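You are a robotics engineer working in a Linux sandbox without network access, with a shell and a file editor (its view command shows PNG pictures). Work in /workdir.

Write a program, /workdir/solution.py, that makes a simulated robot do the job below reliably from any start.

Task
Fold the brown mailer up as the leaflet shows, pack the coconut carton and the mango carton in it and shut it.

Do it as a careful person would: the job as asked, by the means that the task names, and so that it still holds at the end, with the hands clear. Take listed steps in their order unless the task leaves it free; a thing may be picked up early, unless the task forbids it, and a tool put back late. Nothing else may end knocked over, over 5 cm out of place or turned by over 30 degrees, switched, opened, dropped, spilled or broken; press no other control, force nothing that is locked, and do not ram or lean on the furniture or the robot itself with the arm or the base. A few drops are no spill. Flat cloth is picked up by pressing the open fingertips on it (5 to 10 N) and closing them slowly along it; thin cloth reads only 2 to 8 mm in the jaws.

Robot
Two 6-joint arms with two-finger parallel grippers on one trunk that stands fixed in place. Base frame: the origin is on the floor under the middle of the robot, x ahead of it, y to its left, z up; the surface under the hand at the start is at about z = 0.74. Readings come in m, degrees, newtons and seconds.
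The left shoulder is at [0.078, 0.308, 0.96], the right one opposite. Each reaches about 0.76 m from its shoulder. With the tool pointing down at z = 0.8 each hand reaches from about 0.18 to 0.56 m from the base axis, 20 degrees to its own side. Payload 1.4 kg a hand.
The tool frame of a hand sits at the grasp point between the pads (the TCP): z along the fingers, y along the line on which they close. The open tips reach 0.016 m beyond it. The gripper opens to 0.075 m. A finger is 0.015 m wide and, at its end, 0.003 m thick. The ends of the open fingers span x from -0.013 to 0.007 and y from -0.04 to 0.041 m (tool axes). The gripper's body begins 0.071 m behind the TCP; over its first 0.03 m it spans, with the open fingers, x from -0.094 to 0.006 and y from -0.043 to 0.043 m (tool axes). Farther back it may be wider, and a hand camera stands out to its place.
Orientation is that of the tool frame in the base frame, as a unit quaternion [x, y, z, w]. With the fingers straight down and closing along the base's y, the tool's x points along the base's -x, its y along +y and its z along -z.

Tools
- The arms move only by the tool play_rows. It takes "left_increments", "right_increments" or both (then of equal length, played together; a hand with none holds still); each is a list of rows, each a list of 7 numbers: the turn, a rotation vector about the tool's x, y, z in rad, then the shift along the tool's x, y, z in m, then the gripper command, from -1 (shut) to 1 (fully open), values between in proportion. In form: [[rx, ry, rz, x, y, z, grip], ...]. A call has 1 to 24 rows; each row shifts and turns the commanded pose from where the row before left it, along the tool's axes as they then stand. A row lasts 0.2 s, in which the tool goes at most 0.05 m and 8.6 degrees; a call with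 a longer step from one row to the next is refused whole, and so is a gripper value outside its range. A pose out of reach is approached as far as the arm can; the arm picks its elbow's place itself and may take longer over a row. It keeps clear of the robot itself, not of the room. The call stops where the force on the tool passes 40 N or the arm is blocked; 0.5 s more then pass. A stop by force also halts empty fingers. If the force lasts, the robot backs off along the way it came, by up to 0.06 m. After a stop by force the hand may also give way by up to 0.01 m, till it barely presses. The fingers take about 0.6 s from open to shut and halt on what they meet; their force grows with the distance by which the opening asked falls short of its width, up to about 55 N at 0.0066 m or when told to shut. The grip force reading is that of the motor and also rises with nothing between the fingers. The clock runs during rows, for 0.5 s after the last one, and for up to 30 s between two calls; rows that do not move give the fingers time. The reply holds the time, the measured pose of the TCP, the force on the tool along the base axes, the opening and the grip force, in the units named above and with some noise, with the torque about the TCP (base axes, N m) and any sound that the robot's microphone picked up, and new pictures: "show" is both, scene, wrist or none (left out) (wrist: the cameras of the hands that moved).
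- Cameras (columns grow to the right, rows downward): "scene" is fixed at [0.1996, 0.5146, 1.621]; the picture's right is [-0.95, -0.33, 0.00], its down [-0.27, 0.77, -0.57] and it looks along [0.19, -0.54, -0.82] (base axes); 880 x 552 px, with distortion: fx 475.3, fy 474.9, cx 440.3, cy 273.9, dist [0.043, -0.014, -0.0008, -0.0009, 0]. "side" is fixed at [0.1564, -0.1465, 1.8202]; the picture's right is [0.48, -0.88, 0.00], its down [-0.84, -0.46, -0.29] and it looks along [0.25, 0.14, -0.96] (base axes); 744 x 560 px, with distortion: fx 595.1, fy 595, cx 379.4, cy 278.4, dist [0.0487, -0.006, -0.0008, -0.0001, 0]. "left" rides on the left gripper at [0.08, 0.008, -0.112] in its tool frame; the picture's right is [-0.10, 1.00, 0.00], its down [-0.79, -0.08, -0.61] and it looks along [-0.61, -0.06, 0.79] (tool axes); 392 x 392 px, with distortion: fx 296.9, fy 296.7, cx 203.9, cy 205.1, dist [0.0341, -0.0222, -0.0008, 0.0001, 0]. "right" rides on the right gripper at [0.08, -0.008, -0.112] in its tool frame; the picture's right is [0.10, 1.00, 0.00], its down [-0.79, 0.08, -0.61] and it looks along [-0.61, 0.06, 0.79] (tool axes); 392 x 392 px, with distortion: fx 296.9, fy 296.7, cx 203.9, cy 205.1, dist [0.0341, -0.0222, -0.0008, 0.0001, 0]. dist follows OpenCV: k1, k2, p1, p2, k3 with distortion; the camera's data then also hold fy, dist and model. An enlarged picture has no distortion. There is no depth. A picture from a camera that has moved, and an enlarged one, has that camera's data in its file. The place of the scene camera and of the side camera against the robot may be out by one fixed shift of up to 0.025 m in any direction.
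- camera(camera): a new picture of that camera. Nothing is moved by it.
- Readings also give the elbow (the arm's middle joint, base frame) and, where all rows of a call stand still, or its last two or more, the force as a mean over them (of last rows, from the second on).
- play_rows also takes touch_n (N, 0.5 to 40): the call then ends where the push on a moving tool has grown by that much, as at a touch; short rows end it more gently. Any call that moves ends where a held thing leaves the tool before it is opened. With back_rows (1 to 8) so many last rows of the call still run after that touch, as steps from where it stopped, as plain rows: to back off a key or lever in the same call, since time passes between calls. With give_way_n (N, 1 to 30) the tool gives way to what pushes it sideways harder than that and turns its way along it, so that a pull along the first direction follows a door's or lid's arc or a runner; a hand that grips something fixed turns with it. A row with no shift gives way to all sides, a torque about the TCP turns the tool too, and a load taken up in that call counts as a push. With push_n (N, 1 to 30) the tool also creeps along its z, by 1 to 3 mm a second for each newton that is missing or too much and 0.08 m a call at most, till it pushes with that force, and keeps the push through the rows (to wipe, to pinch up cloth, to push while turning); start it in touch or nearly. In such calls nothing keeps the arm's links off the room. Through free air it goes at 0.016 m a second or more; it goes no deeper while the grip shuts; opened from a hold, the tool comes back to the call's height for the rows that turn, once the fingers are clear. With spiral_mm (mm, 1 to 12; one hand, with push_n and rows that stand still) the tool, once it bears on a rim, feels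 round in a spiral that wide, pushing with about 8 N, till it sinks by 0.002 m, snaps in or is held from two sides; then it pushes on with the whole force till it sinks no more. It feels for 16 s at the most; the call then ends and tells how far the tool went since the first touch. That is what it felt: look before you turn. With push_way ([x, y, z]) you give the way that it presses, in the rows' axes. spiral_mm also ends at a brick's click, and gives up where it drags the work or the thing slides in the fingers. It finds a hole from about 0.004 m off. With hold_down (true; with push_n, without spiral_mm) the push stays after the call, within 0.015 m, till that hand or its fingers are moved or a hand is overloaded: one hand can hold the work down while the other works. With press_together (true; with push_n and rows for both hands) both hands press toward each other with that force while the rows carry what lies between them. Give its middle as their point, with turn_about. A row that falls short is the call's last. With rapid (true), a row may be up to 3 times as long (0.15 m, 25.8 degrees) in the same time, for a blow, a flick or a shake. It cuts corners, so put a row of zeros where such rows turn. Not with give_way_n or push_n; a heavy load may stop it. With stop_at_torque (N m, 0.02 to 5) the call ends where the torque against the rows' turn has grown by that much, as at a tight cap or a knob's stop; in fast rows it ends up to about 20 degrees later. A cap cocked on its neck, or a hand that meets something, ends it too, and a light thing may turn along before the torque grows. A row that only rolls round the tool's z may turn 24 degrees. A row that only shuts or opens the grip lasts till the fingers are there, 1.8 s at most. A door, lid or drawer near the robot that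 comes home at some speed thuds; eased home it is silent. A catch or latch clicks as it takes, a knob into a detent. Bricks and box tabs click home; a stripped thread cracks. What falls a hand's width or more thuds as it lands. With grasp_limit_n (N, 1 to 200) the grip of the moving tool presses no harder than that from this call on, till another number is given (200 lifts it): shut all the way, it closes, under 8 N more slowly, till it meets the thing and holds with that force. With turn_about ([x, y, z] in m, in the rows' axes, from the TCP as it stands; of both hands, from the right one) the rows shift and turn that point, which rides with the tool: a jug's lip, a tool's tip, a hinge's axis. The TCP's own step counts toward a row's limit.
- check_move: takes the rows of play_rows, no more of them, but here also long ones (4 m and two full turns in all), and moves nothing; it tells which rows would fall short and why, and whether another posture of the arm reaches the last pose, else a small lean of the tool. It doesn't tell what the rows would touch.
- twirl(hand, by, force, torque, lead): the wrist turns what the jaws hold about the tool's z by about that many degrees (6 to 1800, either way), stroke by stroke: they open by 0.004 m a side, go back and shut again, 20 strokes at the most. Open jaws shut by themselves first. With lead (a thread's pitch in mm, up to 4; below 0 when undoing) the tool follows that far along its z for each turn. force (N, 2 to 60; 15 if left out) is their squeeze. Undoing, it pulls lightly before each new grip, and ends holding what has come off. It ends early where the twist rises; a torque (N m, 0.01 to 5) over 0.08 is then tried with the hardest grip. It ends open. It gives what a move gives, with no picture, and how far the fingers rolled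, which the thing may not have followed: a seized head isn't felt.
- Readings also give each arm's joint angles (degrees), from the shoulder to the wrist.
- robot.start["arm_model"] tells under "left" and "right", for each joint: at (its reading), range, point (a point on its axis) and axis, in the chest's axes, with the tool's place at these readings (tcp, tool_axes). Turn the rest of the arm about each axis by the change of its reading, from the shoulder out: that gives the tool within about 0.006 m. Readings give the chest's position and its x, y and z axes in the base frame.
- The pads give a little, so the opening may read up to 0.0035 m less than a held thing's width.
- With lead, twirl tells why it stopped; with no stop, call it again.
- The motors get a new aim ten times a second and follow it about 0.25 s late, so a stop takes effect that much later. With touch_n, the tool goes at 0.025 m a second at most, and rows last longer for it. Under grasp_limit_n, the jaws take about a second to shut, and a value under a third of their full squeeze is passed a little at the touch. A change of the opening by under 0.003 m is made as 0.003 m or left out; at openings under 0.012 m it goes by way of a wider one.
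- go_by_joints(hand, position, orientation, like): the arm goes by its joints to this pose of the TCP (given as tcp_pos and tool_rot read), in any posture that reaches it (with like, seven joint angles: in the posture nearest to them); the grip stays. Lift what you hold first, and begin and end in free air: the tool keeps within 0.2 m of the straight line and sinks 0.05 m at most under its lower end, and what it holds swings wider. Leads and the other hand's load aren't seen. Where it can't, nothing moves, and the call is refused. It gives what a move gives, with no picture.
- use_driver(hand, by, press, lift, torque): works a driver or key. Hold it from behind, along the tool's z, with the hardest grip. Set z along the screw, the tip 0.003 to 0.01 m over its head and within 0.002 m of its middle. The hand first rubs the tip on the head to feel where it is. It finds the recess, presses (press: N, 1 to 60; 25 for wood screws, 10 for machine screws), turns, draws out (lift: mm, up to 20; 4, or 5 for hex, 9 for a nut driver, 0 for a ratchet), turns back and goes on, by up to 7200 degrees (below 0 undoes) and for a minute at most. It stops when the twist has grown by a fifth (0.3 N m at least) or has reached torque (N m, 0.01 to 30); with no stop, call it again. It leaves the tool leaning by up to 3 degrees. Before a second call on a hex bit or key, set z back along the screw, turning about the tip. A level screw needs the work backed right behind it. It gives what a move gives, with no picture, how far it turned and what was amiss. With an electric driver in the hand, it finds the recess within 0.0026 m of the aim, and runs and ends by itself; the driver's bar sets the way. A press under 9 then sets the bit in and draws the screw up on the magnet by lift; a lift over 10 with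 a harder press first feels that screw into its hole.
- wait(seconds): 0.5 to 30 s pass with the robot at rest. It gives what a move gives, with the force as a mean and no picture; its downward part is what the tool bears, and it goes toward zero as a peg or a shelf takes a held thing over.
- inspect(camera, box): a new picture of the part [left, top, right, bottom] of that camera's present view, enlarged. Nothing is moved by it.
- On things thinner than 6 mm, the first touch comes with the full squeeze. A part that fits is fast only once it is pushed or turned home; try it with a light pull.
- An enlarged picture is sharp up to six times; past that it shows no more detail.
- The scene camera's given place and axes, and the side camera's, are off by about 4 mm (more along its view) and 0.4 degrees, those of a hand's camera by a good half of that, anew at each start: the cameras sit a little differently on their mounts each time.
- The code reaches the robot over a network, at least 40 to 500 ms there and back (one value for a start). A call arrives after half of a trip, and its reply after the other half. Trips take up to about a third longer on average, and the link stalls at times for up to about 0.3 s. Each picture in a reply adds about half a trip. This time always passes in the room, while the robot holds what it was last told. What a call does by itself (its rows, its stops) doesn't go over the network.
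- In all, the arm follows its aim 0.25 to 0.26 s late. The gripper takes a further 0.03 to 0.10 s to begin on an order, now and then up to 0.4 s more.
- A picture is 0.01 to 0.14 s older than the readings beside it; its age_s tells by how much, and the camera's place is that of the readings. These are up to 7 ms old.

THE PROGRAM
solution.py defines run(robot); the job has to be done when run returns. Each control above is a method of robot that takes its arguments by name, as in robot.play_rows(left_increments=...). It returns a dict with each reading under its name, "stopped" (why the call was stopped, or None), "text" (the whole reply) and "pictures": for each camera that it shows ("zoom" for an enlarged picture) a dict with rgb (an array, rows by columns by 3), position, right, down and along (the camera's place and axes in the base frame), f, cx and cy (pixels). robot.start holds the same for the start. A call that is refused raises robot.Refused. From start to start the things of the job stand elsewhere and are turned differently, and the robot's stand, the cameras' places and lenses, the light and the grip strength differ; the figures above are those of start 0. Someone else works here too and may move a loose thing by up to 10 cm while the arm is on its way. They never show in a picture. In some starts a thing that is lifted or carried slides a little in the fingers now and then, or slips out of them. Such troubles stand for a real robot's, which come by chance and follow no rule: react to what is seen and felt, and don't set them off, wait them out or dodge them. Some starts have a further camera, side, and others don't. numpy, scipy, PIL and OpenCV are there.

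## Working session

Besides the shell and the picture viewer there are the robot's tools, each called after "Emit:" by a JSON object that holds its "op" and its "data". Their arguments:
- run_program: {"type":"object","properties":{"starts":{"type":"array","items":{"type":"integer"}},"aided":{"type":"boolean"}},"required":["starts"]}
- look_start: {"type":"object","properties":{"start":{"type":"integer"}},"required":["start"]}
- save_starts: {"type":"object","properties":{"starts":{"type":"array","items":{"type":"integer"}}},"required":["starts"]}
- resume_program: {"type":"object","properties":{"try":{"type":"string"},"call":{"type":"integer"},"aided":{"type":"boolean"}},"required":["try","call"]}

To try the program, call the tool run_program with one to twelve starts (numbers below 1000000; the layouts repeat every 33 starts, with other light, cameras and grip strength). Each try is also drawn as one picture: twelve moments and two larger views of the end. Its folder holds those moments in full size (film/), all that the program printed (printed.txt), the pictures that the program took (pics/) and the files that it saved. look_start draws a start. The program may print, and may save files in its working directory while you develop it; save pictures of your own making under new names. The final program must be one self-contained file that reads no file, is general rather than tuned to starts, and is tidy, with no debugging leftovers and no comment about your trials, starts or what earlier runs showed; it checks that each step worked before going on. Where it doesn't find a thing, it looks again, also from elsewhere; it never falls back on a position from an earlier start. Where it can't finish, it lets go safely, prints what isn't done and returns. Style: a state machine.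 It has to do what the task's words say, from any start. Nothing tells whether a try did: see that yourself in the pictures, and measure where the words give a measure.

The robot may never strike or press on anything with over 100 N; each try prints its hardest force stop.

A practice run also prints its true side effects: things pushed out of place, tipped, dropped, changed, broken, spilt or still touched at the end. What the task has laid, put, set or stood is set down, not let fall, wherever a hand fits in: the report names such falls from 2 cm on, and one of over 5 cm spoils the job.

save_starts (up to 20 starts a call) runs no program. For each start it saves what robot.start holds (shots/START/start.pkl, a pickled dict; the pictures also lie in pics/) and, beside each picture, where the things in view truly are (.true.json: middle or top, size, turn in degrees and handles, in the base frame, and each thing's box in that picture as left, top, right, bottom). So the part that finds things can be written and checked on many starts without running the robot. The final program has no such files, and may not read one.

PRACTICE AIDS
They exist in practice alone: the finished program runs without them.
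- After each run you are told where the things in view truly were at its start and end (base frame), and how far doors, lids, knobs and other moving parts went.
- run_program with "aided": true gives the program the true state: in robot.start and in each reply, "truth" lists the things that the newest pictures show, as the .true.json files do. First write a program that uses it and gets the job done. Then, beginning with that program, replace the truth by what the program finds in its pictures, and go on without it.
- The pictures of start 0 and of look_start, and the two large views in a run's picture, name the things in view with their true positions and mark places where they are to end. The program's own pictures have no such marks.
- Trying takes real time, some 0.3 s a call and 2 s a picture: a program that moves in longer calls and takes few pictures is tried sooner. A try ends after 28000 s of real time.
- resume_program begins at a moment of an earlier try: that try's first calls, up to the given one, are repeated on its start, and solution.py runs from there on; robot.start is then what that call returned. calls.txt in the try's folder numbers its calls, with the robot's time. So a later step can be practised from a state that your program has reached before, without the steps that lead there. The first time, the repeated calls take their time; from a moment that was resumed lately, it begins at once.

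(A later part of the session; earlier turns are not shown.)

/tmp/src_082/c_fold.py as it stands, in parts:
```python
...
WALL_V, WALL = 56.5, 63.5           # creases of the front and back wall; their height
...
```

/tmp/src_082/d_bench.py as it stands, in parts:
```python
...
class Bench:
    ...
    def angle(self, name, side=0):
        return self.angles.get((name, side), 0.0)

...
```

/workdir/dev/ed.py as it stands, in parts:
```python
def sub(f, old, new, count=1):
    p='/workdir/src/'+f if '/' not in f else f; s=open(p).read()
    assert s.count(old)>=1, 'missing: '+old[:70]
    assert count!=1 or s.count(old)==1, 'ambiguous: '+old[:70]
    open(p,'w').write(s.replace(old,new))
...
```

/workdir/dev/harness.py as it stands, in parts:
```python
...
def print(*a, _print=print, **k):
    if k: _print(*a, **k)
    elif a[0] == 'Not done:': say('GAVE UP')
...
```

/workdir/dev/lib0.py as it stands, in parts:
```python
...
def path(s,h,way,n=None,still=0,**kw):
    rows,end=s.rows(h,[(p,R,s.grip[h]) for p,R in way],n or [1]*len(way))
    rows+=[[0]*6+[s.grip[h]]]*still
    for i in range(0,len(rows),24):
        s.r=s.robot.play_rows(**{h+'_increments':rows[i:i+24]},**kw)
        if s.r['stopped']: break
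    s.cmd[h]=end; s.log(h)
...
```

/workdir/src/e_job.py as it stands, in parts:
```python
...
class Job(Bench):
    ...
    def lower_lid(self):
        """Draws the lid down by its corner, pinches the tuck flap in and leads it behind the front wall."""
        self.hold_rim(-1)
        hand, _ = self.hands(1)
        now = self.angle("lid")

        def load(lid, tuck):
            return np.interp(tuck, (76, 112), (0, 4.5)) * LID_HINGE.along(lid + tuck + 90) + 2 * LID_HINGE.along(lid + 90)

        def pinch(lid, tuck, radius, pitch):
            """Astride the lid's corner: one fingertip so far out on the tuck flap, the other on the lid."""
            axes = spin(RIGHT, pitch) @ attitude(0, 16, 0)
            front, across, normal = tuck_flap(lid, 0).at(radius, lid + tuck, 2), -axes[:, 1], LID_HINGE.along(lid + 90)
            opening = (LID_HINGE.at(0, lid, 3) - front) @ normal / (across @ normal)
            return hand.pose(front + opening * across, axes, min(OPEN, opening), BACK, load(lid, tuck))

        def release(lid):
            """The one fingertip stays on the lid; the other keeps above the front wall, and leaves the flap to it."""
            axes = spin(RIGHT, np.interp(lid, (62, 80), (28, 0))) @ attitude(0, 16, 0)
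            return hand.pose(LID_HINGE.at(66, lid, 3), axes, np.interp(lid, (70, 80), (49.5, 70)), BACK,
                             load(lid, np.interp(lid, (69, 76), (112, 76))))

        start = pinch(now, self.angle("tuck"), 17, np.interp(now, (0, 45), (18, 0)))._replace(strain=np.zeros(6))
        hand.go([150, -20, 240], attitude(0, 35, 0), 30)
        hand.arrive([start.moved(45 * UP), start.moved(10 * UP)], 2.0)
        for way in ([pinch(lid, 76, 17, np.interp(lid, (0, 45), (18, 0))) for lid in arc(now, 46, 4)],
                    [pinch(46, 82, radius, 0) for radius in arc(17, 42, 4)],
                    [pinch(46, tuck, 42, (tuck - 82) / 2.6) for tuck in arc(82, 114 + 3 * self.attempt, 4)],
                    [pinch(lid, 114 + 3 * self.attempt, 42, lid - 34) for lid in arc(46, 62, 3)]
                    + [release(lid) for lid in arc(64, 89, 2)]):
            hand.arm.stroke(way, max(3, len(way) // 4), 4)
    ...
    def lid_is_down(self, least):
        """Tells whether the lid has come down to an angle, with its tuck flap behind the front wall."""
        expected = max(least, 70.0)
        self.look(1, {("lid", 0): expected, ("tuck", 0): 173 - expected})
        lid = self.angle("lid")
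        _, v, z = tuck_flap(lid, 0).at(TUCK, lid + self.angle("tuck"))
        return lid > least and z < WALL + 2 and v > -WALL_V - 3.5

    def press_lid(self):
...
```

```bash
cd /workdir && python - <<'E'
import sys; sys.path.insert(0,'dev')
from ed import *
import inspect, ed
print(inspect.getsource(ed))
E
cat dev/sumup.py dev/show.py dev/full.py dev/build.py; cat dev/harness.py
```

```text
def sub(f, old, new, count=1):
    p='/workdir/src/'+f if '/' not in f else f; s=open(p).read()
    assert s.count(old)>=1, 'missing: '+old[:70]
    assert count!=1 or s.count(old)==1, 'ambiguous: '+old[:70]
    open(p,'w').write(s.replace(old,new))
def between(f, first, last, new):
    p='/workdir/src/'+f if '/' not in f else f; s=open(p).read()
    i=s.index(first); j=s.index(last,i+len(first)) if last else len(s)
    open(p,'w').write(s[:i]+new+s[j:])

"""sumup.py run : retries, troubles and end states"""
import sys,glob,re
for d in sorted(glob.glob('/workdir/runs/%s_start*'%sys.argv[1])):
    L=open(d+'/log.txt').read().split('\n'); out=[]; st=''
    for l in L:
        m=re.match(r'(\d+) (.*) (#\d+) \d+s$',l)
        if m:
            st=m[1]
            if 'again' in l: out.append(f'{st}+{m[3]}')
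        elif 'TROUBLE' in l: out.append(f'[{st}: {l.strip()[8:60]} {l.split()[-1]}]')
        elif 'STOP' in l and 'left the tool' not in l: out.append(f'<{st} STOP {l.split()[0]}>')
        elif l.startswith(('DONE','GAVE','Trace','FAILED')): out.append(l[:4])
        if l.startswith(('23 ','24 ')): pass
    ang={}
    for l in open(d+'/full.txt'): ang.update(re.findall(r'(\w+)=(-?\d+)',l))
    print(d.split('start')[-1],' '.join(out),'|',' '.join(f'{k}={v}' for k,v in sorted(ang.items()) if abs(int(v)-90)>1))
"""show.py run start [first state] : compact log"""
import sys,glob,re
for d in sorted(glob.glob('/workdir/runs/%s_start%s'%(sys.argv[1],sys.argv[2]))):
    first=int(sys.argv[3]) if len(sys.argv)>3 else 0; on=first==0; out='== '+d.split('/')[-1]
    for l in open(d+'/log.txt'):
        l=l.rstrip(); m=re.match(r'(\d+) (.*) (#\d+) \d+s$',l)
        if m:
            on=on or int(m[1])>=first
            if on: out+='\n%s%s %s'%(m[1],'+'*('again' in l),m[3])
        elif on:
            if l.startswith('#'): l=re.sub(r' \[\d+ -?\d+ -?\d+ .*','',l); l=re.sub(r'\|e .*?\|F','F',l)[:110]
            l=re.sub(r' \*(feL=0/\S+|top\S+|in[LR]\S+|out\S+)','',l); l=re.sub(r'STOP stopped in row \d+ \(\w+ hand\):','STOP',l); l=re.sub(r' \d+s ([rl]) tip',r' \1',l)
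            out+=' |'+re.sub(r'\s+',' ',l).replace(' look ','').replace('off ','')
    print(out)
"""full.py run start from to [regex of angles]"""
import sys,glob,re
d=sorted(glob.glob('/workdir/runs/%s_start%s'%(sys.argv[1],sys.argv[2])))[-1]; a,b=int(sys.argv[3]),int(sys.argv[4]); pat=sys.argv[5] if len(sys.argv)>5 else 'zzz'; last=''
for l in open(d+'/full.txt'):
    m=re.match(r'#(\d+) \d+s (.) tip (.*)',l)
    if m and a<=int(m[1])<=b:
        rest=m[3]; st=re.search(r'\[\d+ -?\d+ -?\d+ -?\d+/\d+\]',rest); ang=' '.join(x for x in re.findall(r'\w+=-?\d+',rest) if re.match(pat,x))
        head=re.split(r' \[\d|\w+=-?\d',rest)[0]; head=re.sub(r'STOP stopped in row \d+ \(\w+ hand\):','STOP',head); head=re.sub(r'\w+ hand out of reach, approached as far as the arm can','OOR',head)
        s=(st[0] if st else ''); print(m[1],m[2],head.strip()[:int(sys.argv[6]) if len(sys.argv)>6 else 100],s if s!=last else '',ang); last=s
"""build.py exp.py [run:ckname ...]"""
import sys,glob,base64,zlib,pickle
src=''.join(open(f).read() for f in sorted(glob.glob('/workdir/src/*.py')))
res={}
for arg in sys.argv[2:]:
    run,ck=arg.split(':')
    d=sorted(glob.glob('/workdir/runs/%s*'%run))[0]; b=open(f'{d}/ck_{ck}.pkl','rb').read(); _,n,t=pickle.loads(b)
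    res[t]=base64.b64encode(zlib.compress(b)).decode(); print('resume try',d.split('/')[-1],'call',n)
open('/workdir/solution.py','w').write(src+open('/workdir/dev/harness.py').read()+'RESUME = '+repr(res)+'\n'+open(sys.argv[1]).read())


# ======== DEV HARNESS ========
import re, pickle, base64, zlib, time as _time
np.set_printoptions(precision=1, suppress=True, linewidth=170)
OUT = {}; DATA = []
def say(*a):
    with open('log.txt', 'a') as f: print(*a, file=f)
def truth(r): return {t['name'].replace('brown mailer', 'm'): t for t in r.get('truth') or []}
SHORT = {'m front wall': 'front', 'm back wall': 'back', 'm lid': 'lid', 'm tuck flap': 'tuck'}
for _n, _s in (('left', 'L'), ('right', 'R')):
    SHORT.update({f'm {_n} outer wall': 'out' + _s, f'm {_n} wall top': 'top' + _s, f'm {_n} inner wall': 'in' + _s,
                  f'm {_n} front ear': 'fe' + _s, f'm {_n} back ear': 'be' + _s, f'm {_n} lid wing': 'w' + _s})
def true_angles(r): return {SHORT.get(k, k): v['now'] for k, v in truth(r).items() if 'now' in v}
def true_frame(r):
    t = truth(r); m = t.get('m')
    if not m: return None
    yaw = m['yaw']
    for a, b in (('right inner wall', 'left inner wall'), ('right outer wall', 'left outer wall')):
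        if 'm ' + a in t and 'm ' + b in t and (a[6] == 'o' or max(abs(v['now']) for k, v in t.items() if 'now' in v) < 1):
            key = 'pivot' if a[6] == 'o' else 'centre'
            d = np.array(t['m ' + a][key]) - t['m ' + b][key]; yaw = np.degrees(np.arctan2(d[1], d[0])); break
    return Frame(m['centre'][0] * 1000, m['centre'][1] * 1000, yaw)
def state_text(r):
    m = truth(r).get('m')
    return ('[%d %d %d %.0f/%d] ' % (*np.round(np.array(m['centre']) * 1000 - TABLE), m['yaw'], m['tilt']) if m else '') + \
        ' '.join(f'{k}={v:.{Dev.digits}f}' for k, v in sorted(true_angles(r).items()) if abs(v) > 1.5 and re.match(Dev.only, k))
class Dev:
    digits = 0; only = ''; told = True; all = False; job = None; quiet = True; stop = None; seen = {}; views = []; count = 0; last = ''
def other(arm):
    o = [a for a in Dev.job.arms if a is not arm][0]; F = o.force() @ (Dev.job.box or Frame(0, 0, 0)).axes
    return ' |O %.0f %.0f %.0f' % tuple(F) if np.linalg.norm(F) > 6 else ''
_call = Link.call
def call(self, name, **kw):
    Dev.count += 1; r = _call(self, name, **kw); job = Dev.job
    if name == 'play_rows' and job is not None:
        for arm in job.arms:
            if arm.name + '_increments' in kw:
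                DATA.append((arm.side, arm.sent, arm.reading(), arm.force(), np.array(r[arm.name + '_torque']), bool(r['stopped']), Dev.count))
                tip, axes = arm.pose()[:2]; B = job.box or Frame(0, 0, 0)
                f = lambda v, n=0: ' '.join(f'{x:.{n}f}' for x in v)
                st = state_text(r); snd = [l[:150] for l in r['text'].split('\n') if any(w in l.lower() for w in ('sound', 'click', 'hear', 'thud')) or arm.name + ' hand out of reach' in l]
                line = f"#{Dev.count} {r['time_s']:.0f}s {arm.name[0]} tip {f(B.local(tip))} |e {f((tip - arm.target()[0]) @ B.axes)} |F {f(arm.force() @ B.axes)} |g {arm.gap():.0f}" + other(arm) + \
                    (' STOP' if r['stopped'] else '') + (' ' + str(r['stopped'])[:260 if not Dev.told else 70] if r['stopped'] and 'touch_n' not in kw else '') + ' ' + ' '.join(snd)
                Dev.told = Dev.told or bool(r['stopped'] and 'touch_n' not in kw)
                if Dev.quiet and not (r['stopped'] and 'touch_n' not in kw) and not snd:
                    with open('full.txt', 'a') as g: print(line, st, file=g)
                    continue
                with open('full.txt', 'a') as g: print(line, st, file=g)
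                if len(kw[arm.name + '_increments']) > 2 or st != Dev.last or r['stopped'] or Dev.all: say(line, st if st != Dev.last else '')
                Dev.last = st
    return r
Link.call = call
def snap(name, cam='side', at=(0, 20, 40), half=200):
    job = Dev.job
    if DRY: return
    c, size = job.dev_cams[cam]; P = job.box.world(at)
    px = c.project(P); w = half * c.lens[0] / c.depth(P); H, W = size
    box = [max(0, px[0] - w), max(0, px[1] - w * H / W), min(W, px[0] + w), min(H, px[1] + w * H / W)]
    r = job.link.call('inspect', camera=cam, box=[int(b) for b in box])
    keep(name, r['pictures']['zoom']); say('snap', name, state_text(r)); Dev.last = state_text(r)
def keep(name, picture):
    job = Dev.job
    OUT[name] = dict(picture, truth=job.link.readings.get('truth'), box=job.box and (job.box.x, job.box.y, job.box.yaw),
                     arms=[(a.reading(), a.gap(), a.model.copy()) for a in job.arms])
def pack_state(job):
    robot = job.link.robot; job.link.robot = None; job.link.readings.pop('pictures', None)
    import io
    class P(pickle.Pickler):
        def reducer_override(self, o):
            if isinstance(o, type) and o.__module__ == Job.__module__: return (eval, (o.__name__, 'G'))
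            return NotImplemented
    def enc(o, memo={}):
        if isinstance(o, (list, tuple)): return (list if isinstance(o, list) else tuple)(enc(x, memo) for x in o)
        if isinstance(o, dict): return {k: enc(v, memo) for k, v in o.items()}
        if type(o).__module__ == Job.__module__:
            if id(o) not in memo:
                memo[id(o)] = d = {'__cls__': type(o).__name__}; d.update(enc(o.__dict__, memo))
            return memo[id(o)]
        return o
    blob = pickle.dumps((enc(job, {}), Dev.count, job.link.readings['time_s'])); job.link.robot = robot
    return blob
def unpack_state(blob, robot):
    memo = {}
    def dec(o):
        if isinstance(o, (list, tuple)): return type(o)(dec(x) for x in o)
        if isinstance(o, dict):
            if '__cls__' not in o: return {k: dec(v) for k, v in o.items()}
            if id(o) not in memo:
                memo[id(o)] = x = object.__new__(globals()[o['__cls__']])
                x.__dict__.update({k: dec(v) for k, v in o.items() if k != '__cls__'})
            return memo[id(o)]
        return o
    data, Dev.count, _ = pickle.loads(blob); job = dec(data); job.link.robot = robot
    return job
def mark(name):
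    if DRY: return
    open(f'ck_{name}.pkl', 'wb').write(pack_state(Dev.job)); say(f'== ck {name} call {Dev.count}')
DRY = False
def dev_job(robot):
    if RESUME and robot.start['time_s'] > 0:
        key = min(RESUME, key=lambda t: abs(t - robot.start['time_s']))
        job = unpack_state(zlib.decompress(base64.b64decode(RESUME[key])), robot)
    else:
        job = Job(robot); job.dev_state, job.dev_tries, job.dev_off = next(iter(STATES)), {}, (0, 0, 0)
        job.dev_cams = {k: (Camera.of(p), p['rgb'].shape[:2]) for k, p in robot.start.get('pictures', {}).items() if k in ('side', 'scene')}
    Dev.job = job
    return job
def run(robot):
    job = dev_job(robot)
    try: experiment(job)
    except Failed as e: say('FAILED', e)
    except Exception:
        import traceback; say(traceback.format_exc())
    finally: pickle.dump(OUT, open('out.pkl', 'wb')); pickle.dump(DATA, open('data.pkl', 'wb'))
def spy(cls, name, after):
    f = getattr(cls, name)
    def g(self, *a, **k):
        r = f(self, *a, **k); after(self, r, *a); return r
    setattr(cls, name, g)
def short(key): return {'outer': 'out', 'rim': 'top', 'inner': 'in', 'front ear': 'fe', 'back ear': 'be', 'wing': 'w'}.get(key[0], key[0]) + ' RL'[key[1]].strip()
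def frame_off(job):
    t = true_frame(job.link.readings)
    return t and (job.box.x - t.x, job.box.y - t.y, wrap(job.box.yaw - t.yaw))
def calibrated(job, r, *a):
    job.dev_off = frame_off(job) or (0, 0, 0)
    say('  calibrated', ''.join(ADD), '[%.0f %.0f %.1f]' % (job.box.x, job.box.y, job.box.yaw), 'minus truth %.1f %.1f %.1f' % job.dev_off); ADD.clear()
ADD = []
spy(Calibration, 'add', lambda s, r, *a: ADD.append('01'[r]))
spy(Bench, 'calibrate', calibrated)
spy(Bench, 'survey', lambda j, r: say('  near', j.table.near, 'station', j.station.x))
spy(Bench, 'take', lambda s, r, n, g: say('  took', n, s.load.arm.name, r, 'gap %.1f' % s.load.arm.gap()))
_view, _look, _advance, _recover, _read, _find = Bench.view, Bench.look, advance, Job.recover, read_mailer, find
def view(self, camera, trim=0.0):
    v = _view(self, camera, trim); Dev.seen.update(true_angles(self.link.readings)); Dev.views.append(v); Dev.frame = true_frame(self.link.readings); return v
def plain(v): return dict(rgb=v.rgb, hidden=np.packbits(v.hidden), origin=v.camera.origin, axes=v.camera.axes, lens=v.camera.lens)
def read_mailer(*a):
    r = _read(*a); Dev.agree.append(r[2]); return r
def find(view, shape, *a):
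    r = _find(view, shape, *a)
    if shape is not MAILER and Dev.job.dev_state.startswith('pack') and a[1].z > 0:
        say('  found', shape.name, Dev.job.box.local(r[0].origin), 'yaw %.0f agree %.2f' % (wrap(r[0].yaw - Dev.job.box.yaw), r[1]))
        OUT[f'{Dev.count}_inside'] = dict(views=[plain(view)], frame=(Dev.job.box.x, Dev.job.box.y, Dev.job.box.yaw), name=shape.name, angles=dict(Dev.job.angles))
    return r
def look(self, side, moved):
    Dev.seen, Dev.views, Dev.agree, before, t0 = {}, [], [], ((self.box.x, self.box.y, self.box.yaw), dict(self.angles)), _time.process_time()
    try: return _look(self, side, moved)
    finally:
        if len(Dev.views) >= 2:
            t = Dev.frame; off = t and np.array([self.box.x - t.x, self.box.y - t.y, wrap(self.box.yaw - t.yaw)]) - self.dev_off
            OUT[f'{Dev.count}_{self.dev_state}'] = dict(views=[plain(v) for v in Dev.views[-2:]], side=side, before=before, moved=moved, frame=(self.box.x, self.box.y, self.box.yaw),
                angles=dict(self.angles), truth=dict(Dev.seen), true_frame=t and tuple(np.array([t.x, t.y, t.yaw]) + self.dev_off))
            keys = list(moved) + [k for k in MAILER.panels if k not in moved and abs(Dev.seen.get(short(k), self.angle(*k)) - self.angle(*k)) > 6]
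            say('  look', ' RL'[side], '[%.0f %.0f %.0f]' % (self.box.x, self.box.y, self.box.yaw), 'off %.0f %.0f %.1f' % tuple(off) if t else '', 'a%.2f' % max(Dev.agree, default=0) + '!' * (len(Dev.agree) > 1),
                ' '.join(('' if k in moved else '*') + f"{short(k)}={self.angle(*k):.0f}/" + ('%.0f' % Dev.seen[short(k)] if short(k) in Dev.seen else '?') for k in keys), '%.0fs' % (_time.process_time() - t0) * (_time.process_time() - t0 > 12))
def recover(self):
    import sys
    say('  TROUBLE', str(sys.exc_info()[1])[:110], '#%d' % Dev.count); _recover(self)
def advance(job, name, tries):
    job.dev_state, job.dev_tries = name, dict(tries); n = list(STATES).index(name)
    if not DRY: open(f'ck_{n}' + (f'.{tries[name]}' if tries[name] else '') + '.pkl', 'wb').write(pack_state(job))
    if Dev.stop in (name, n): return None
    line = f"{n} {name}{' (again)' * bool(tries[name])} #{Dev.count} {job.link.readings['time_s']:.0f}s"
    say(line); print(line, file=open('full.txt', 'a'))
    if DRY: mark(name)
    nxt = _advance(job, name, tries)
    if nxt is None: say('DONE', '%.0fs' % job.link.readings['time_s'], state_text(job.link.readings))
    return nxt
Bench.view, Bench.look, Job.recover = view, look, recover
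def print(*a, _print=print, **k):
    if k: _print(*a, **k)
    elif a[0] == 'Not done:': say('GAVE UP')
def experiment(job):
    finish(job, job.dev_state, Counter(job.dev_tries))
```

```bash
cd /workdir && cat src/c_fold.py; sed -n 308,316p src/e_job.py
```

```text
# ---------------------------------------------------------------- the mailer's creases

HINGE_Z = CARD / 2
WALL_V, WALL = 56.5, 63.5           # creases of the front and back wall; their height
EAR_U, EAR = 89.5, 53.0             # creases of the ears; their length
SIDE_U, SIDE = 93.2, 63.1           # creases of the outer side walls; their height
RIM, INNER = 6.7, 62.0              # width of a side wall's top; height of the inner wall
LID, TUCK = 109.7, 58.0             # lengths of the lid and its tuck flap
WING_U, WING = 82.0, 54.0           # creases of the lid's wings; their width
RIGHT, BACK = np.eye(3)[:2]
PEEL_AXES, SPAN = attitude(270, 14, 0), 32.0        # of a hand that lifts a flap


class Crease:
    """A fold line: a point on it, the way its flap lies at 0 degrees, and the way it rises."""

    def __init__(self, point, out, rise):
        self.point, self.out, self.rise = (np.array(each, float) for each in (point, out, rise))

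    def along(self, angle):
        return self.out * cosd(angle) + self.rise * sind(angle)

    def at(self, radius, angle, behind=0.0):
        """A point so far out on the flap, and so far behind its middle plane."""
        return self.point + radius * self.along(angle) - behind * self.along(angle + 90)

    def beside(self, angle, radius, u):
        """The crease of a flap on this one's side edge."""
        return Crease([u, *self.at(radius, angle)[1:]], RIGHT, self.along(angle + 90))

    def astride(self, angle, camera):
        """Tool axes that point down this flap, with the camera toward one end of the crease."""
        z, x = -self.along(angle), np.cross(self.out, self.rise)
        x = x * np.sign(x @ camera)
        return np.stack([x, np.cross(z, x), z], axis=1)


FRONT_WALL = Crease([0, -WALL_V, HINGE_Z], -BACK, UP)
BACK_WALL = Crease([0, WALL_V, HINGE_Z], BACK, UP)
OUTER_WALL = Crease([SIDE_U, 0, HINGE_Z], RIGHT, UP)
LID_HINGE = Crease(BACK_WALL.at(62.9, 90), UP, -BACK)


def inner_wall(outer, rim, v):
    """The inner wall's crease, with the outer wall at one angle and its top at another to it."""
    point = OUTER_WALL.at(SIDE, outer) + RIM * OUTER_WALL.along(outer + rim)
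    return Crease(point + v * BACK, RIGHT, UP)


def tuck_flap(lid, u):
    """The tuck flap's crease, with the lid so far from upright."""
    return Crease(LID_HINGE.at(LID, lid) + u * RIGHT, UP, -BACK)


def arc(first, last, step=8.0):
    return np.linspace(first, last, int(abs(last - first) / step) + 2)


class Hand:
    """An arm in the mailer's frame, mirrored so that u grows toward that arm's own side."""

    def __init__(self, arm, box):
        self.arm, self.box = arm, box
        self.mirror = np.array([arm.side, 1.0, 1.0])

    def vector(self, direction):
        return self.box.axes @ (self.mirror * direction)

    def pose(self, point, axes, opening=0.0, finger=None, force=None):
        """The pose with the fingertips at a point; with finger, only the one on that side."""
        x, z = self.vector(axes[:, 0]), self.vector(axes[:, 2])
        y = np.cross(z, x)
        tip = self.box.world(self.mirror * point)
        if finger is not None:
            tip = tip - y * np.sign(y @ self.vector(finger)) * opening / 2
        pose = self.arm.clear_of_slab(Pose(tip, np.stack([x, y, z], axis=1), opening))
        return pose if force is None else self.arm.exerting(pose, self.vector(force))

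    def place(self, finger=None):
        """Where the fingertips are; with finger, only the one on that side."""
        tip, axes = self.arm.pose()[:2]
        if finger is not None:
            tip = tip + axes[:, 1] * np.sign(axes[:, 1] @ self.vector(finger)) * self.arm.gap() / 2
        return self.mirror * self.box.local(tip)

    def axes(self):
        x, _, z = (self.mirror[:, None] * (self.box.axes.T @ self.arm.target().axes)).T
        return np.stack([x, np.cross(z, x), z], axis=1)

    def go(self, point, axes, opening=0.0, finger=None, step=30.0, rest=0):
        return self.arm.swing(self.pose(point, axes, opening, finger), step, rest)

    def look_from(self, place):
        self.arm.swing(self.arm.within_reach(self.pose(place[:3], attitude(*place[3:]), OPEN)), 30, 2)
        if self.arm.adrift or self.arm.miss() > 6:
            self.arm.learn()

    def arrive(self, way, within=1.5):
        """Goes to the first pose in free air, then exactly to the last."""
        self.arm.swing(way[0])
        self.arm.learn()
        self.arm.follow(way[1:], step=20, rest=1)
        self.arm.settle(within)

    def come_down(self, point, axes, opening=0.0, finger=None, over=95.0):
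        self.arrive([self.pose([*point[:2], z], axes, opening, finger) for z in (max(over, point[2]), point[2])])

    def rise(self, to=100.0):
        self.arm.shift(UP * max(0.0, to - self.place()[2]))

    def feel(self, point, axes, opening=0.0, finger=None):
        """Sets a fingertip down on what lies flat at a point; tells at what height that is."""
        with suppress(Blocked):
            self.go(np.array(point) - 5 * UP, axes, opening, finger, step=4, rest=2)
        return self.place(finger)[2]

    def press(self, u, v, axes, force=23.0):
        """Holds the mailer's floor down with the closed fingertips."""
        self.come_down([u, v, 14], axes)
        level = self.feel([u, v, CARD], axes)
        self.arm.follow([self.pose([u, v, level], axes, force=-0.8 * force * UP)], step=4)
        self.arm.hold_down(force)

    def peel(self, crease, length, push, height):
        """Bends a flap up off the table by the friction of one finger's pad, pressed against its edge."""
        way = [(length + 3, 0), (length - 15, 0)]
        way += [(np.sqrt(length ** 2 - lift ** 2) - push, lift) for lift in (1, 3, 5, 7, *np.arange(9, height + 1, 3))]
        self.go(crease.at(length - 10, 0, -100), PEEL_AXES, SPAN, step=40)
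        for beyond, depth in ((7, 1.5), (11, 3.5), (11, 0.5)):
            self.come_down(crease.at(length + beyond, 0, -10), PEEL_AXES, SPAN, crease.out, over=40)
            level = self.feel(crease.at(length + beyond, 0, HINGE_Z), PEEL_AXES, SPAN, crease.out) - HINGE_Z - depth
            poses = [self.pose(crease.at(radius, 0, -level - lift), PEEL_AXES, SPAN, crease.out) for radius, lift in way]
            self.arm.follow(poses, step=4, rest=4)
            if (self.arm.pose().tip - poses[-1].tip) @ self.vector(crease.out) > 7:
                return

    def under(self, crease, radius, angle, behind):
        """The open hand astride a flap, with its lower finger so far behind it."""
        return self.pose(crease.at(radius, angle, behind), crease.astride(max(angle, 52), -BACK), SPAN, crease.out)

    def scoop(self, crease, length, angle):
        """Gets one finger under a flap that stands a little open, and swings it up between the jaws."""
        axes = crease.astride(min(angle, 52), -BACK)
        self.go(crease.at(length + 14, 0, -18), self.axes(), SPAN, crease.out, step=12)
        self.come_down(crease.at(length + 8, 0, -10), axes, SPAN, crease.out, over=12)
        level = self.feel(crease.at(length + 8, 0, 0), axes, SPAN, crease.out) - HINGE_Z
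        level += 1.5 + self.arm.force()[2] / 12     # under a load, the hand reads lower than it is
        way = [self.pose(crease.at(length + beyond, 0, -level), axes, SPAN, crease.out) for beyond in (8, 4, -12)]
        self.arm.follow(way + [self.under(crease, length - 14, each, 1) for each in arc(10, angle)], step=6)

    def straddle(self, crease, length, now, angle):
        """Takes a flap that stands well open between the jaws, and swings it up to an angle."""
        outside = self.under(crease, length + 22, now, 9)
        self.arrive([outside.moved(70 * UP), outside], 2.5)
        way = [self.under(crease, length - 14, each, 1) for each in arc(now, max(now, angle))]
        self.arm.follow([self.under(crease, length - 14, now, 9)] + way, step=6)

    def raise_ear(self, ear, now):
        if now > 20:
            self.straddle(ear, EAR, now, 52)
        else:
            self.peel(ear, EAR, 25, 30)
            self.scoop(ear, EAR, 52)
        self.angles |= {(name, side): angle for name, angle in SPRUNG.items()} | {("back", 0): 45.0 if side > 0 else 89.5}
        hand.arm.stroke(way, 9, 7, grasp_limit_n=25)
        self.seat_side(hand, clicks)
        self.holds[side] = "side wall"
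        self.angles |= {(name, side): angle for name, angle in SQUARE.items()} | {("back", 0): 89.5, ("front", 0): 89.5}

    def bear_on_side(self, hand, force, opening, height=21.0):
        """Astride a side wall, presses its top with the root of the jaws."""
        pose = hand.pose([SIDE_U - RIM / 2, ROLL_V, height], ROLL_AXES, opening)
```

```bash
cd /workdir && python dev/show.py 082 27 9 | cut -c1-700 | head -14; ls runs/082_start27; cat runs/082_start27/printed.txt | tail -40 | cut -c1-260
```

```text
== 082_start27
9 #241 |R [369 0 -91] -0 -0 0.5 a0.85 outR=0/? inR=12/21 topR=7/?
9+ #267 |R [368 0 -90] -1 -0 0.4 a0.81 outR=38/37 inR=35/22 topR=-12/1
10 #293 |L [370 1 -91] 1 0 0.3 a0.77 feL=-20/-19 |L [369 1 -91] 0 0 0.2 a0.77 feL=84/88 front=84/84
11 #324 |L [371 -1 -92] -0 -0 0.1 a0.78 beL=87/89
12 #346 |R [371 -1 -92] -0 -1 -0.0 a0.79 back=91/90
13 #381 |R [373 -1 -90] -1 -1 0.6 a0.75 front=91/89 back=91/90
14 #392 |R [372 -1 -91] 0 1 0.3 a0.75 back=88/88
15 #397 |#414 r 96 26 19 F 0 -1 2 |g 10 STOP the held thing left the tool; the  |#431 r 93 24 13 F 4 -10 27 |g 10 heard: click, click |L [376 -1 -91] -1 0 0.2 a0.74 beL=74/73
16 #443 |L [377 -1 -91] -1 2 -0.4 a0.73 outL=47/? inL=-10/4 topL=19/8
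17 #467 |#481 l -87 27 25 F 1 -0 1 |g 10 STOP the held thing left the tool; the |#485 l -87 27 16 F -0 -5 18 |g 10 heard: click, click |L [378 8 -91] -1 1 0.3 a0.62 outL=82/90 back=89/?
18 #503 | took coconut left (0, 0) gap 45.5 |L [381 12 -88] -1 4 0.7 a0.59
19 #529 | took mango right (0, 0) gap 45.5 |R [383 10 -89] -0 2 -0.0 a0.67
20 #554 |R [383 10 -89] 0 2 0.1 a0.64 |L [386 8 -89] 0 -0 0.4 a0.70 |L [386 8 -89] -0 -1 0.9 a0.70 wL=85/92
calls.txt
ck_0.pkl
ck_1.pkl
ck_10.pkl
ck_11.pkl
ck_12.pkl
ck_13.pkl
ck_14.pkl
ck_15.pkl
ck_16.pkl
ck_17.pkl
ck_18.pkl
ck_19.pkl
ck_2.pkl
ck_20.pkl
ck_21.pkl
ck_22.pkl
ck_23.1.pkl
ck_23.pkl
ck_24.pkl
ck_25.pkl
ck_3.pkl
ck_4.pkl
ck_5.pkl
ck_6.pkl
ck_7.pkl
ck_8.pkl
ck_9.1.pkl
ck_9.pkl
data.pkl
film
film.png
full.txt
log.txt
out.pkl
pics
printed.txt
solution.py
```

```bash
cd /workdir && python dev/full.py 082 27 397 445 'outR|topR|inR' 60; echo; python dev/full.py 082 26 370 445 'outR|topR|inR' 50 | grep -E 'topR' | head -24; for r in runs/08[12]_start*; do echo -n "$(basename $r | cut -d_ -f2): "; grep -oE 'top[LR]=-?[0-9]+' $r/full.txt | awk -F= '{a[$1]=$2} END{printf "%s %s; ", a["topR"], a["topL"]}'; done
```

```text
398 r 125 -29 159 |e -5 1 -1 |F -2 1 1 |g 75 [378 -6 2 -92/0] inR=22
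399 r 241 21 125 |e -3 -2 -3 |F -0 1 0 |g 75  inR=22
400 r 242 23 71 |e -2 -0 2 |F 1 0 3 |g 75  inR=22 outR=37
401 r 246 25 69 |e 2 2 0 |F -0 -1 2 |g 75  inR=22 outR=37
402 r 175 29 105 |e -4 6 2 |F 1 -1 0 |g 75  inR=32 outR=56 topR=5
403 r 137 24 107 |e 1 1 1 |F 2 -2 0 |g 75 [377 -5 2 -93/0] inR=36 outR=73 topR=6
404 r 108 24 91 |e -4 1 0 |F 2 -2 2 |g 75 [377 -5 1 -93/0] inR=45 outR=90 topR=10
405 r 105 23 83 |e 1 -0 1 |F 1 -1 4 |g 75  inR=58 outR=90 topR=15
406 r 90 24 69 |e 5 1 -1 |F 1 -2 2 |g 75  inR=88 outR=88 topR=13
407 r 80 22 54 |e 6 -1 4 |F 4 -9 20 |g 62 [379 -5 2 -92/0] inR=112 outR=76 topR=7
408 r 68 28 44 |e -6 5 5 |F 2 -9 19 |g 56 [381 -5 5 -91/4] inR=120 outR=89 topR=-2
409 r 68 31 37 |e -10 8 8 |F 2 -14 27 |g 56 [385 -3 6 -90/3] inR=122 outR=89 topR=-3
410 r 70 32 33 |e -14 9 10 |F 2 -14 31 |g 54 [387 -3 6 -90/3] inR=124 outR=89 topR=-2
411 r 80 32 29 |e -10 9 8 |F -3 -1 1 |g 47 [387 -12 2 -86/0] inR=133 outR=87
412 r 94 25 21 |e 4 2 0 |F 2 -0 2 |g 12 [382 -14 2 -89/0] inR=126 outR=90 topR=48
413 r 95 25 19 |e 6 2 0 |F 3 -2 4 |g 10 [383 -13 1 -88/0] inR=123 outR=90 topR=55
414 r 96 26 19 |e 7 3 3 |F 0 -1 2 |g 10 STOP the held thing left t  inR=120 outR=90 topR=59
415 r 95 25 18 |e 5 2 2 |F 4 -3 6 |g 10 [383 -13 1 -89/0] inR=120 outR=90 topR=60
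416 r 95 25 15 |e 5 2 2 |F 5 -4 17 |g 10 [383 -12 1 -89/0] inR=118 outR=90 topR=61
417 r 95 24 15 |e 5 1 4 |F 5 -5 28 |g 10  inR=118 outR=90 topR=62
418 r 95 25 15 |e 5 2 4 |F 4 -2 23 |g 10  inR=118 outR=90 topR=62
419 r 95 24 14 |e 5 1 3 |F 7 -7 30 |g 10 [383 -12 1 -88/0] inR=118 outR=90 topR=62
420 r 94 25 15 |e 4 2 4 |F 5 -3 20 |g 10  inR=117 outR=90 topR=62
421 r 95 25 14 |e 5 2 4 |F 5 -5 30 |g 10  inR=116 outR=90 topR=63
422 r 93 25 15 |e 3 2 4 |F 3 -3 16 |g 12 [383 -12 1 -89/0] inR=110 outR=90 topR=68
423 r 91 24 23 |e 2 1 2 |F 1 0 -4 |g 16 [382 -12 4 -90/1] inR=117 outR=90 topR=56
424 r 92 23 22 |e 2 -0 1 |F 1 0 -0 |g 9 [382 -9 3 -91/1] inR=121 outR=90 topR=59
425 r 92 23 20 |e 2 -0 1 |F 1 0 2 |g 9  inR=120 outR=90 topR=60
426 r 92 23 18 |e 2 -0 2 |F -0 -1 6 |g 9 [383 -9 2 -90/1] inR=119 outR=90 topR=60
427 r 93 23 15 |e 3 0 2 |F 3 -4 15 |g 10 [382 -8 2 -90/0] inR=118 outR=90 topR=61
428 r 93 23 14 |e 3 0 3 |F 2 -6 23 |g 10  inR=113 outR=90 topR=67
429 r 93 23 14 |e 3 0 4 |F 3 -6 24 |g 10  inR=112 outR=90 topR=68
430 r 93 23 13 |e 3 0 4 |F 3 -6 24 |g 10  inR=106 outR=90 topR=74
431 r 93 24 13 |e 3 1 4 |F 4 -10 27 |g 10 heard: click, click  inR=100 outR=90 topR=80
432 r 91 25 13 |e 1 2 4 |F 2 -7 24 |g 15  inR=99 outR=90 topR=82
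433 r 90 24 15 |e 0 1 1 |F -2 2 -0 |g 14 [382 -8 1 -90/0] inR=99 outR=90 topR=80
434 r 91 23 15 |e 1 -0 1 |F 1 0 0 |g 9 [382 -7 2 -90/0] inR=100 outR=90 topR=81
435 l -96 33 43 |e 0 3 -0 |F 1 2 -3 |g 2 [382 -7 2 -91/0] inR=100 outR=90 topR=81
436 l -92 36 46 |e 4 6 3 |F 1 0 -1 |g 32 [383 -7 2 -91/0] inR=100 outR=90 topR=81
437 l -100 -2 144 |e 8 9 10 |F -0 0 -2 |g 32 [383 -6 2 -91/0] inR=100 outR=90 topR=81
438 l -197 -25 175 |e 3 5 5 |F -0 -2 -1 |g 75  inR=100 outR=90 topR=81
440 l -140 -71 142 |e 0 -1 2 |F -1 -2 -1 |g 75 [383 -6 2 -92/0] inR=100 outR=90 topR=81
442 l -172 -23 150 |e -2 -3 0 |F 2 1 0 |g 75  inR=100 outR=90 topR=81
444 l -217 -7 102 |e -2 -2 0 |F 1 2 -0 |g 32  inR=100 outR=90 topR=81
445 l -217 -8 45 |e -0 -3 1 |F 0 -1 2 |g 32  inR=100 outR=90 topR=81

370 l -96 68 48 |e 1 -2 -2 |F 1 4 -3 |g 2 |O 1 -0 26 [361 -2 1 -90/0] outR=43 topR=3
371 l -99 48 48 |e -2 -6 -3 |F 0 2 -3 |g 2 |O 2 -1 24 [358 0 2 -89/0] outR=43 topR=3
372 l -100 34 43 |e -3 -4 -5 |F -2 -3 4 |g 2 |O 1 -1 24 [359 -1 1 -89/0] outR=43 topR=3
374 l -98 66 48 |e -1 -2 -2 |F -0 -2 -4 |g 2 |O 1 -2 24 [361 -2 2 -91/0] outR=43 topR=3
375 l -88 66 51 |e 2 -1 0 |F -2 -3 -0 |g 46 |O 1 -1 23 [361 -2 1 -91/0] outR=43 topR=3
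376 l -94 37 92 |e -1 0 -2 |F 0 0 -1 |g 46 |O 1 -0 23  inR=14 outR=43 topR=3
377 l -90 70 53 |e 0 -0 3 |F -2 -3 1 |g 46 |O 0 -1 24  outR=43 topR=3
378 l -89 70 50 |e 2 -0 -0 |F -2 -4 0 |g 46 |O -0 -1 24  outR=43 topR=3
379 l -97 70 48 |e 0 -0 -2 |F 1 1 0 |g 2 |O 1 -1 25 [361 -2 2 -91/0] inR=14 outR=43 topR=3
380 l -97 57 49 |e 0 -1 -2 |F 1 4 0 |g 2 |O 1 0 23 [361 -1 1 -90/0] outR=43 topR=3
381 l -99 38 46 |e -2 -4 -3 |F 1 2 -1 |g 2 |O 0 1 22 [358 0 1 -89/0] outR=43 topR=3
382 l -100 23 38 |e -3 -4 -4 |F -2 1 -0 |g 2 |O 1 -1 23 [358 0 2 -88/0] outR=43 topR=3
383 l -100 22 36 |e -3 -5 -5 |F -4 -4 9 |g 2 |O 2 -2 24 [358 0 1 -89/0] outR=43 topR=3
384 r 49 -27 5 |e -0 0 2 |F 1 -0 -0 |g 0 |O -2 -3 6  outR=43 topR=3
385 r 49 -27 5 |e -0 0 3 |F -0 -0 -0 |g 0 |O -3 -2 7  outR=43 topR=3
387 r 201 -30 174 |e 1 0 4 |F 0 -1 -1 |g 75 |O -2 -2 6  inR=14 topR=3
388 r 139 -70 144 |e -1 0 4 |F 1 -2 0 |g 75 |O -2 -2 7  inR=14 topR=3
390 r 171 -21 155 |e 1 -1 5 |F -2 2 1 |g 75 |O -2 -2 6 [359 0 1 -89/0] inR=14 topR=3
392 r 70 -80 113 |e -2 1 3 |F -1 2 0 |g 0 |O -3 -1 7  inR=14 topR=3
393 r 70 -79 113 |e -2 1 3 |F 0 1 -0 |g 0 |O -2 -2 7  inR=14 topR=3
394 r 74 -81 47 |e 2 0 -1 |F -1 0 2 |g 0 |O -3 -1 6  inR=14 outR=41 topR=3
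395 r 71 -81 48 |e -1 -0 1 |F 0 0 -2 |g 0 |O -2 -2 6  outR=41 topR=3
396 r 71 -58 56 |e -1 -2 3 |F 2 -4 5 |g 0 [361 -1 1 -88/0] outR=41 topR=3
397 r 72 -77 50 |e 0 -1 1 |F 0 2 -1 |g 0 |O -1 -2 6  outR=41 topR=3
start0: 90 87; start10: 90 89; start11: 89 91; start13: 89 90; start14: 90 90; start15: 90 90; start16: 90 90; start17: 90 90; start20: 89 90; start21: 86 89; start4: 90 90; start6: 90 94; start12: 88 90; start22: 88 90; start23: 90 89; start24: 90 90; start25: 90 88; start26: 90 90; start27: 78 90; start28: 85 88; start29: 91 90; start30: 89 89; start31: 90 90; start32: 89 90; 
```

```bash
cd /workdir && python - <<'E'
import sys; sys.path.insert(0,'dev')
from ed import *
sub('e_job.py','''        return lid > least and z < WALL + 2 and v > -WALL_V - 3.5
''','''        leeway = np.interp(lid, (68, 84), (3.5, 14))    # a flap outside the wall would stand far off it under a low lid
        return lid > least and z < WALL + 2 and v > -WALL_V - leeway
''')
sub('e_job.py','''        now = self.angle("lid")

        def load(lid, tuck):''','''        now, bent = min(self.angle("lid"), 52), np.clip(self.angle("tuck"), 35, 90)

        def load(lid, tuck):''')
sub('e_job.py','''pinch(now, self.angle("tuck"), 17,''','''pinch(now, bent, 17,''')
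E
python dev/build.py /tmp/none.py && python dev/dry.py | tail -5; cat dev/dry.py | head -70; for s in 22 25 26 27; do python dev/show.py 082 $s 23 | cut -c1-420; done
```

```text
24 press the lid home (again) #471 1027s
  TROUBLE None #489
GAVE UP

calls 479 time 1091
"""ideal robot: runs solution.py's experiment, reports hand-hand, table, slab clearance and joint room"""
import sys,os,numpy as np,pickle
sys.path.insert(0,'/workdir/dev'); import model as M
from scipy.spatial.transform import Rotation as Rot
os.makedirs('/tmp/dry',exist_ok=True); os.chdir('/tmp/dry'); open('log.txt','w')
G={'__name__':'sol'}; exec(open('/workdir/solution.py').read(),G); G['DRY']=True
SLAB={'slab':M.box((-0.1,0.165),(-0.44,0.44),(0.81,0.872)),'pole':M.cyl((0,0,0.86),(0,0,1.6),0.04)}
TRACE=[]; LABEL=['']
G['mark']=lambda n:(LABEL.__setitem__(0,n),print('--',n))
class Fake:
    class Refused(Exception): pass
    def __init__(s):
        s.start=pickle.load(open('/workdir/shots/32/start.pkl','rb')); s.start.pop('pictures'); s.n=0; s.t=0; s.load(s.start); s.frames=[]
    def load(s,r):
        s.P={h:[np.array(r[h+'_tcp_pos']),Rot.from_quat(r[h+'_tool_rot']).as_matrix(),r[h+'_finger_gap']*1000] for h in('left','right')}
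    def reply(s,stop=None):
        r=dict(stopped=stop,text='',time_s=s.t,pictures={})
        for h,(p,R,g) in s.P.items(): r.update({h+'_tcp_pos':p,h+'_tool_rot':Rot.from_matrix(R).as_quat(),h+'_finger_gap':g/1000,h+'_contact_force':np.zeros(3),h+'_grasp_force':0,h+'_torque':np.zeros(3)})
        return r
    def wait(s,seconds): s.t+=seconds; return s.reply()
    def play_rows(s,left_increments=None,right_increments=None,**kw):
        s.n+=1; worst={}; stop=None
        inc={h:v for h,v in(('left',left_increments),('right',right_increments)) if v}
        N=len(list(inc.values())[0]); s.t+=0.2*N+0.7
        for i in range(N):
            for h,v in inc.items():
                p,R,g=s.P[h]; r=v[i]; assert np.linalg.norm(r[:3])<0.15 and np.linalg.norm(r[3:6])<0.05,r
                s.P[h]=[p+R@r[3:6],R@Rot.from_rotvec(r[:3]).as_matrix(),(r[6]+1)*37.5]
            if 'touch_n' in kw and any(min(v[:,2].min() for v in M.arm_parts(h,*s.P[h]).values())<0.7415 for h in inc): stop='touch'; break
            if i%2 and i<N-1: continue
            A={h:M.arm_parts(h,*s.P[h]) for h in s.P}
            for h in inc: TRACE.append((LABEL[0],h,*s.P[h]))
            def note(k,val,w=''):
                if k not in worst or val<worst[k][0]: worst[k]=(round(val),w)
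            for c in M.clearance(A['left'],A['right'],0.012)[:1]: note('HANDS',c[0],c[1:])
            for h in inc:
                for c in M.clearance({k:v for k,v in A[h].items() if k!='upper'},SLAB,0.012)[:1]: note('SLAB',c[0],c[1:])
                q,room=M.ik(h,*s.P[h][:2])
                if room<4: note('ROOM',room,q.round())
                for k,v in A[h].items():
                    if k[-2:]!='_0' and v[:,2].min()<0.745: note('TABLE',(v[:,2].min()-0.74)*1000,k)
        s.frames.append({h:list(v) for h,v in s.P.items()})
        if worst: print('call',s.n,[h[0] for h in inc],worst)
        return s.reply(stop)
G['Hand'].peel=lambda s,c,l,p,h: s.arm.follow([s.pose(c.at(r,an,b),G['PEEL_AXES'],32,c.out) for r,an,b in((l-10,0,-100),(l+5,0,-45),(l+5,0,0),(l,0,0),(l,13,0))])
G['Arm'].exerting=lambda s,p,f,at=0:p; G['Hand'].feel=lambda s,p,a,o=0.,f=None:(s.go(p,a,o,f),p[2])[1]
G['Arm'].hold_down=lambda s,f:None
rb=Fake(); G['RESUME']=None; G['JOINT_FRICTION']=np.zeros(6); job=G['dev_job'](rb)
x=float(sys.argv[1]) if len(sys.argv)>1 else 378
job.box=G['Frame'](x,float(sys.argv[2]) if len(sys.argv)>2 else 0,-90)
def look(s,side,moved):
    for place in G['BOX_LOOKS' if s.angle('inner',-1)>75 else 'FLAP_LOOKS']: s.hands(side)[0].look_from(place)
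    s.angles.update({k:v+3*(v==86.5 or v==86) for k,v in moved.items() if v is not None})
G['Bench'].look=look; G['STATES'].update({k:v._replace(check=None) for k,v in G['STATES'].items() if k.startswith('pack')})
bear=G['Job'].bear_on_side
def b(s,h,f,*a): bear(s,h,f,*a); s.link.clicks+=2*(f>15)
G['Job'].bear_on_side=b; G['Bench'].view=lambda s,c,t=0:None; G['Bench'].check_load=lambda s:None
G['Bench'].spot_carton=lambda *a,**k:True; G['fit']=lambda *a,**k:(0,0,1); G['find']=lambda v,s,a,f,*r:(f,1)
class T:
    room=margin=lambda s,p:99
job.table=T(); job.station=job.box; job.cartons={'coconut':G['Frame'](460,380,170),'mango':G['Frame'](480,-400,30)}
job.dev_state='lift the front wall'
for a in job.arms: job.aside(a)
G['experiment'](job); print(open('log.txt').read()[-400:]); print('calls',rb.n,'time',round(rb.t)); pickle.dump(rb.frames,open('frames.pkl','wb'))
pickle.dump(TRACE,open('trace.pkl','wb'))
== 082_start22
23 #623 |L [398 -4 -88] 0 -1 0.1 a0.68 |R [398 -3 -88] 1 1 1.0 a0.65 lid=-8/-9 tuck=75/63 |R [398 -3 -88] 0 1 0.7 a0.75 lid=87/86 tuck=85/94
23+ #668 |#670 r 83 143 186 F 1 -2 -0 |g 50 |O -2 -0 18 right hand out of reach, approached as far as the arm  |#672 r 81 150 185 F 1 -2 0 |g 75 |O -1 -1 19 right hand out of reach, approached as far as the arm c |#673 r 81 148 181 F -0 -0 -0 |g 75 |O -0 -2 19 right hand out of reach, approached as far as the arm |R [398 -3 -88] 0 1 0.8 a0.75 lid=88/88 tuck=85/92
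23+ #695 |L [397 -5 -89] -1 -1 0.3 a0.83 |R [398 -4 -88] 0 2 0.8 a0.71 lid=89/88 tuck=84/92 |#718 r 114 147 212 F 0 -3 -2 |g 41 |O -0 -1 19 right hand out of reach, approached as far as the arm |#720 r 110 166 215 F -0 0 -0 |g 75 |O -2 -0 19 right hand out of reach, approached as far as the arm |#721 r 111 158 203 F 1 0 -1 |g 75 |O -1 -1 19 right hand out of reach, approached as far as the arm  |R [398 -3 -88] 1 2 0.
23+ #743 |L [397 -5 -89] 0 -0 0.4 a0.82 |R [398 -3 -88] 1 2 0.7 a0.74 lid=89/87 tuck=84/92 |#764 r 115 141 211 F 1 -3 -1 |g 40 |O -1 0 16 right hand out of reach, approached as far as the arm  |#766 r 110 163 213 F 2 -3 -1 |g 75 |O -2 -1 18 right hand out of reach, approached as far as the arm |#767 r 109 164 212 F -0 -0 -1 |g 75 |O -1 -2 18 right hand out of reach, approached as far as the ar |R [399 -4 -88] 1 1 0.4
== 082_start25
23 #640 |L [400 -10 -88] -0 -1 0.1 a0.67 |R [401 -9 -88] 1 0 0.3 a0.65 lid=-7/-7 tuck=66/61 |R [399 -9 -87] -1 0 0.6 a0.73 lid=88/86 tuck=85/93
23+ #683 |#685 r 91 150 199 F -0 -2 -1 |g 48 |O -1 -1 18 right hand out of reach, approached as far as the arm |#687 r 89 158 196 F -1 2 -0 |g 75 |O -2 -1 18 right hand out of reach, approached as far as the arm  |#688 r 88 160 199 F 0 -1 1 |g 75 |O -2 -1 18 right hand out of reach, approached as far as the arm c |R [401 -9 -87] 1 0 0.6 a0.65 lid=91/89 tuck=83/90
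24 #710 |R [400 -9 -87] 0 -0 0.5 a0.70 lid=93/90 tuck=86/90
25 #721 |R [400 -9 -87] 0 -0 0.3 a0.68 lid=93/? tuck=86/? |DONE 1504s [403 -7 1 -87/0] beL=90 beR=90 feL=90 feR=90 inL=91 inR=89 outL=90 outR=90 topL=88 topR=90 wL=92 wR=93
== 082_start26
23 #658 |L [377 -5 -88] -0 -0 -0.7 a0.72 |R [378 -5 -88] 0 -0 -0.6 a0.69 lid=-9/-8 tuck=70/62 |R [377 -6 -88] -0 -1 -0.6 a0.64 lid=91/89 tuck=103/91
24 #701 |R [377 -6 -88] -0 -1 -0.7 a0.66 lid=91/89 tuck=84/91
25 #712 |R [377 -6 -88] -0 0 -0.1 a0.73 lid=88/? tuck=85/?
24+ #721 |L [376 -6 -88] -1 1 -0.7 a0.82 |R [378 -8 -88] 1 -1 -0.8 a0.67 lid=89/89 tuck=85/91 |R [378 -8 -88] 0 -0 -0.7 a0.62 lid=91/89 tuck=83/90
25+ #750 |R [377 -7 -88] -1 0 0.1 a0.66 lid=88/? tuck=186/?
24+ #759 |L [376 -6 -88] -2 2 -0.7 a0.66 |R [377 -11 -88] -0 -1 -0.5 a0.67 lid=91/89 tuck=128/90 |R [378 -10 -88] 1 0 -0.6 a0.61 lid=92/89 tuck=78/90
24+ #785 |R [377 -12 -88] -0 -2 -0.5 a0.71 lid=93/91 tuck=83/89
25+ #796 |R [378 -10 -88] 0 0 0.0 a0.68 lid=94/? tuck=93/? |DONE 1634s [369 -12 1 -88/0] beL=90 beR=90 feL=90 feR=90 inL=89 inR=89 outL=90 outR=90 topL=90 topR=90 wL=92 wR=89
== 082_start27
23 #636 |L [389 7 -89] -0 -1 0.3 a0.71 *wL=85/92 |R [390 8 -89] -0 2 0.1 a0.73 lid=-8/-8 tuck=69/62 *wL=85/92 |R [390 7 -89] -0 1 0.2 a0.82 lid=88/87 tuck=85/92 *wL=85/92
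23+ #681 |#683 r 103 137 199 F 1 -3 -0 |g 46 |O -1 -1 18 right hand out of reach, approached as far as the arm |#685 r 102 139 199 F 1 -4 -1 |g 74 |O -2 -1 20 right hand out of reach, approached as far as the arm |#686 r 101 145 197 F 1 -2 -0 |g 74 |O -3 -0 18 right hand out of reach, approached as far as the arm |R [390 7 -89] -0 1 0.3 a0.78 lid=88/88 tuck=85/92 *wL=85/92
24 #708 |R [390 7 -89] -0 0 0.0 a0.82 lid=88/88 tuck=85/91 *wL=85/92
25 #719 |R [389 7 -89] -1 2 0.5 a0.83 lid=88/? tuck=85/? *wL=85/92 |DONE 1469s [396 1 1 -90/0] beL=90 beR=90 feL=90 feR=90 inL=89 inR=101 outL=90 outR=90 topL=90 topR=78 wL=92 wR=93
```

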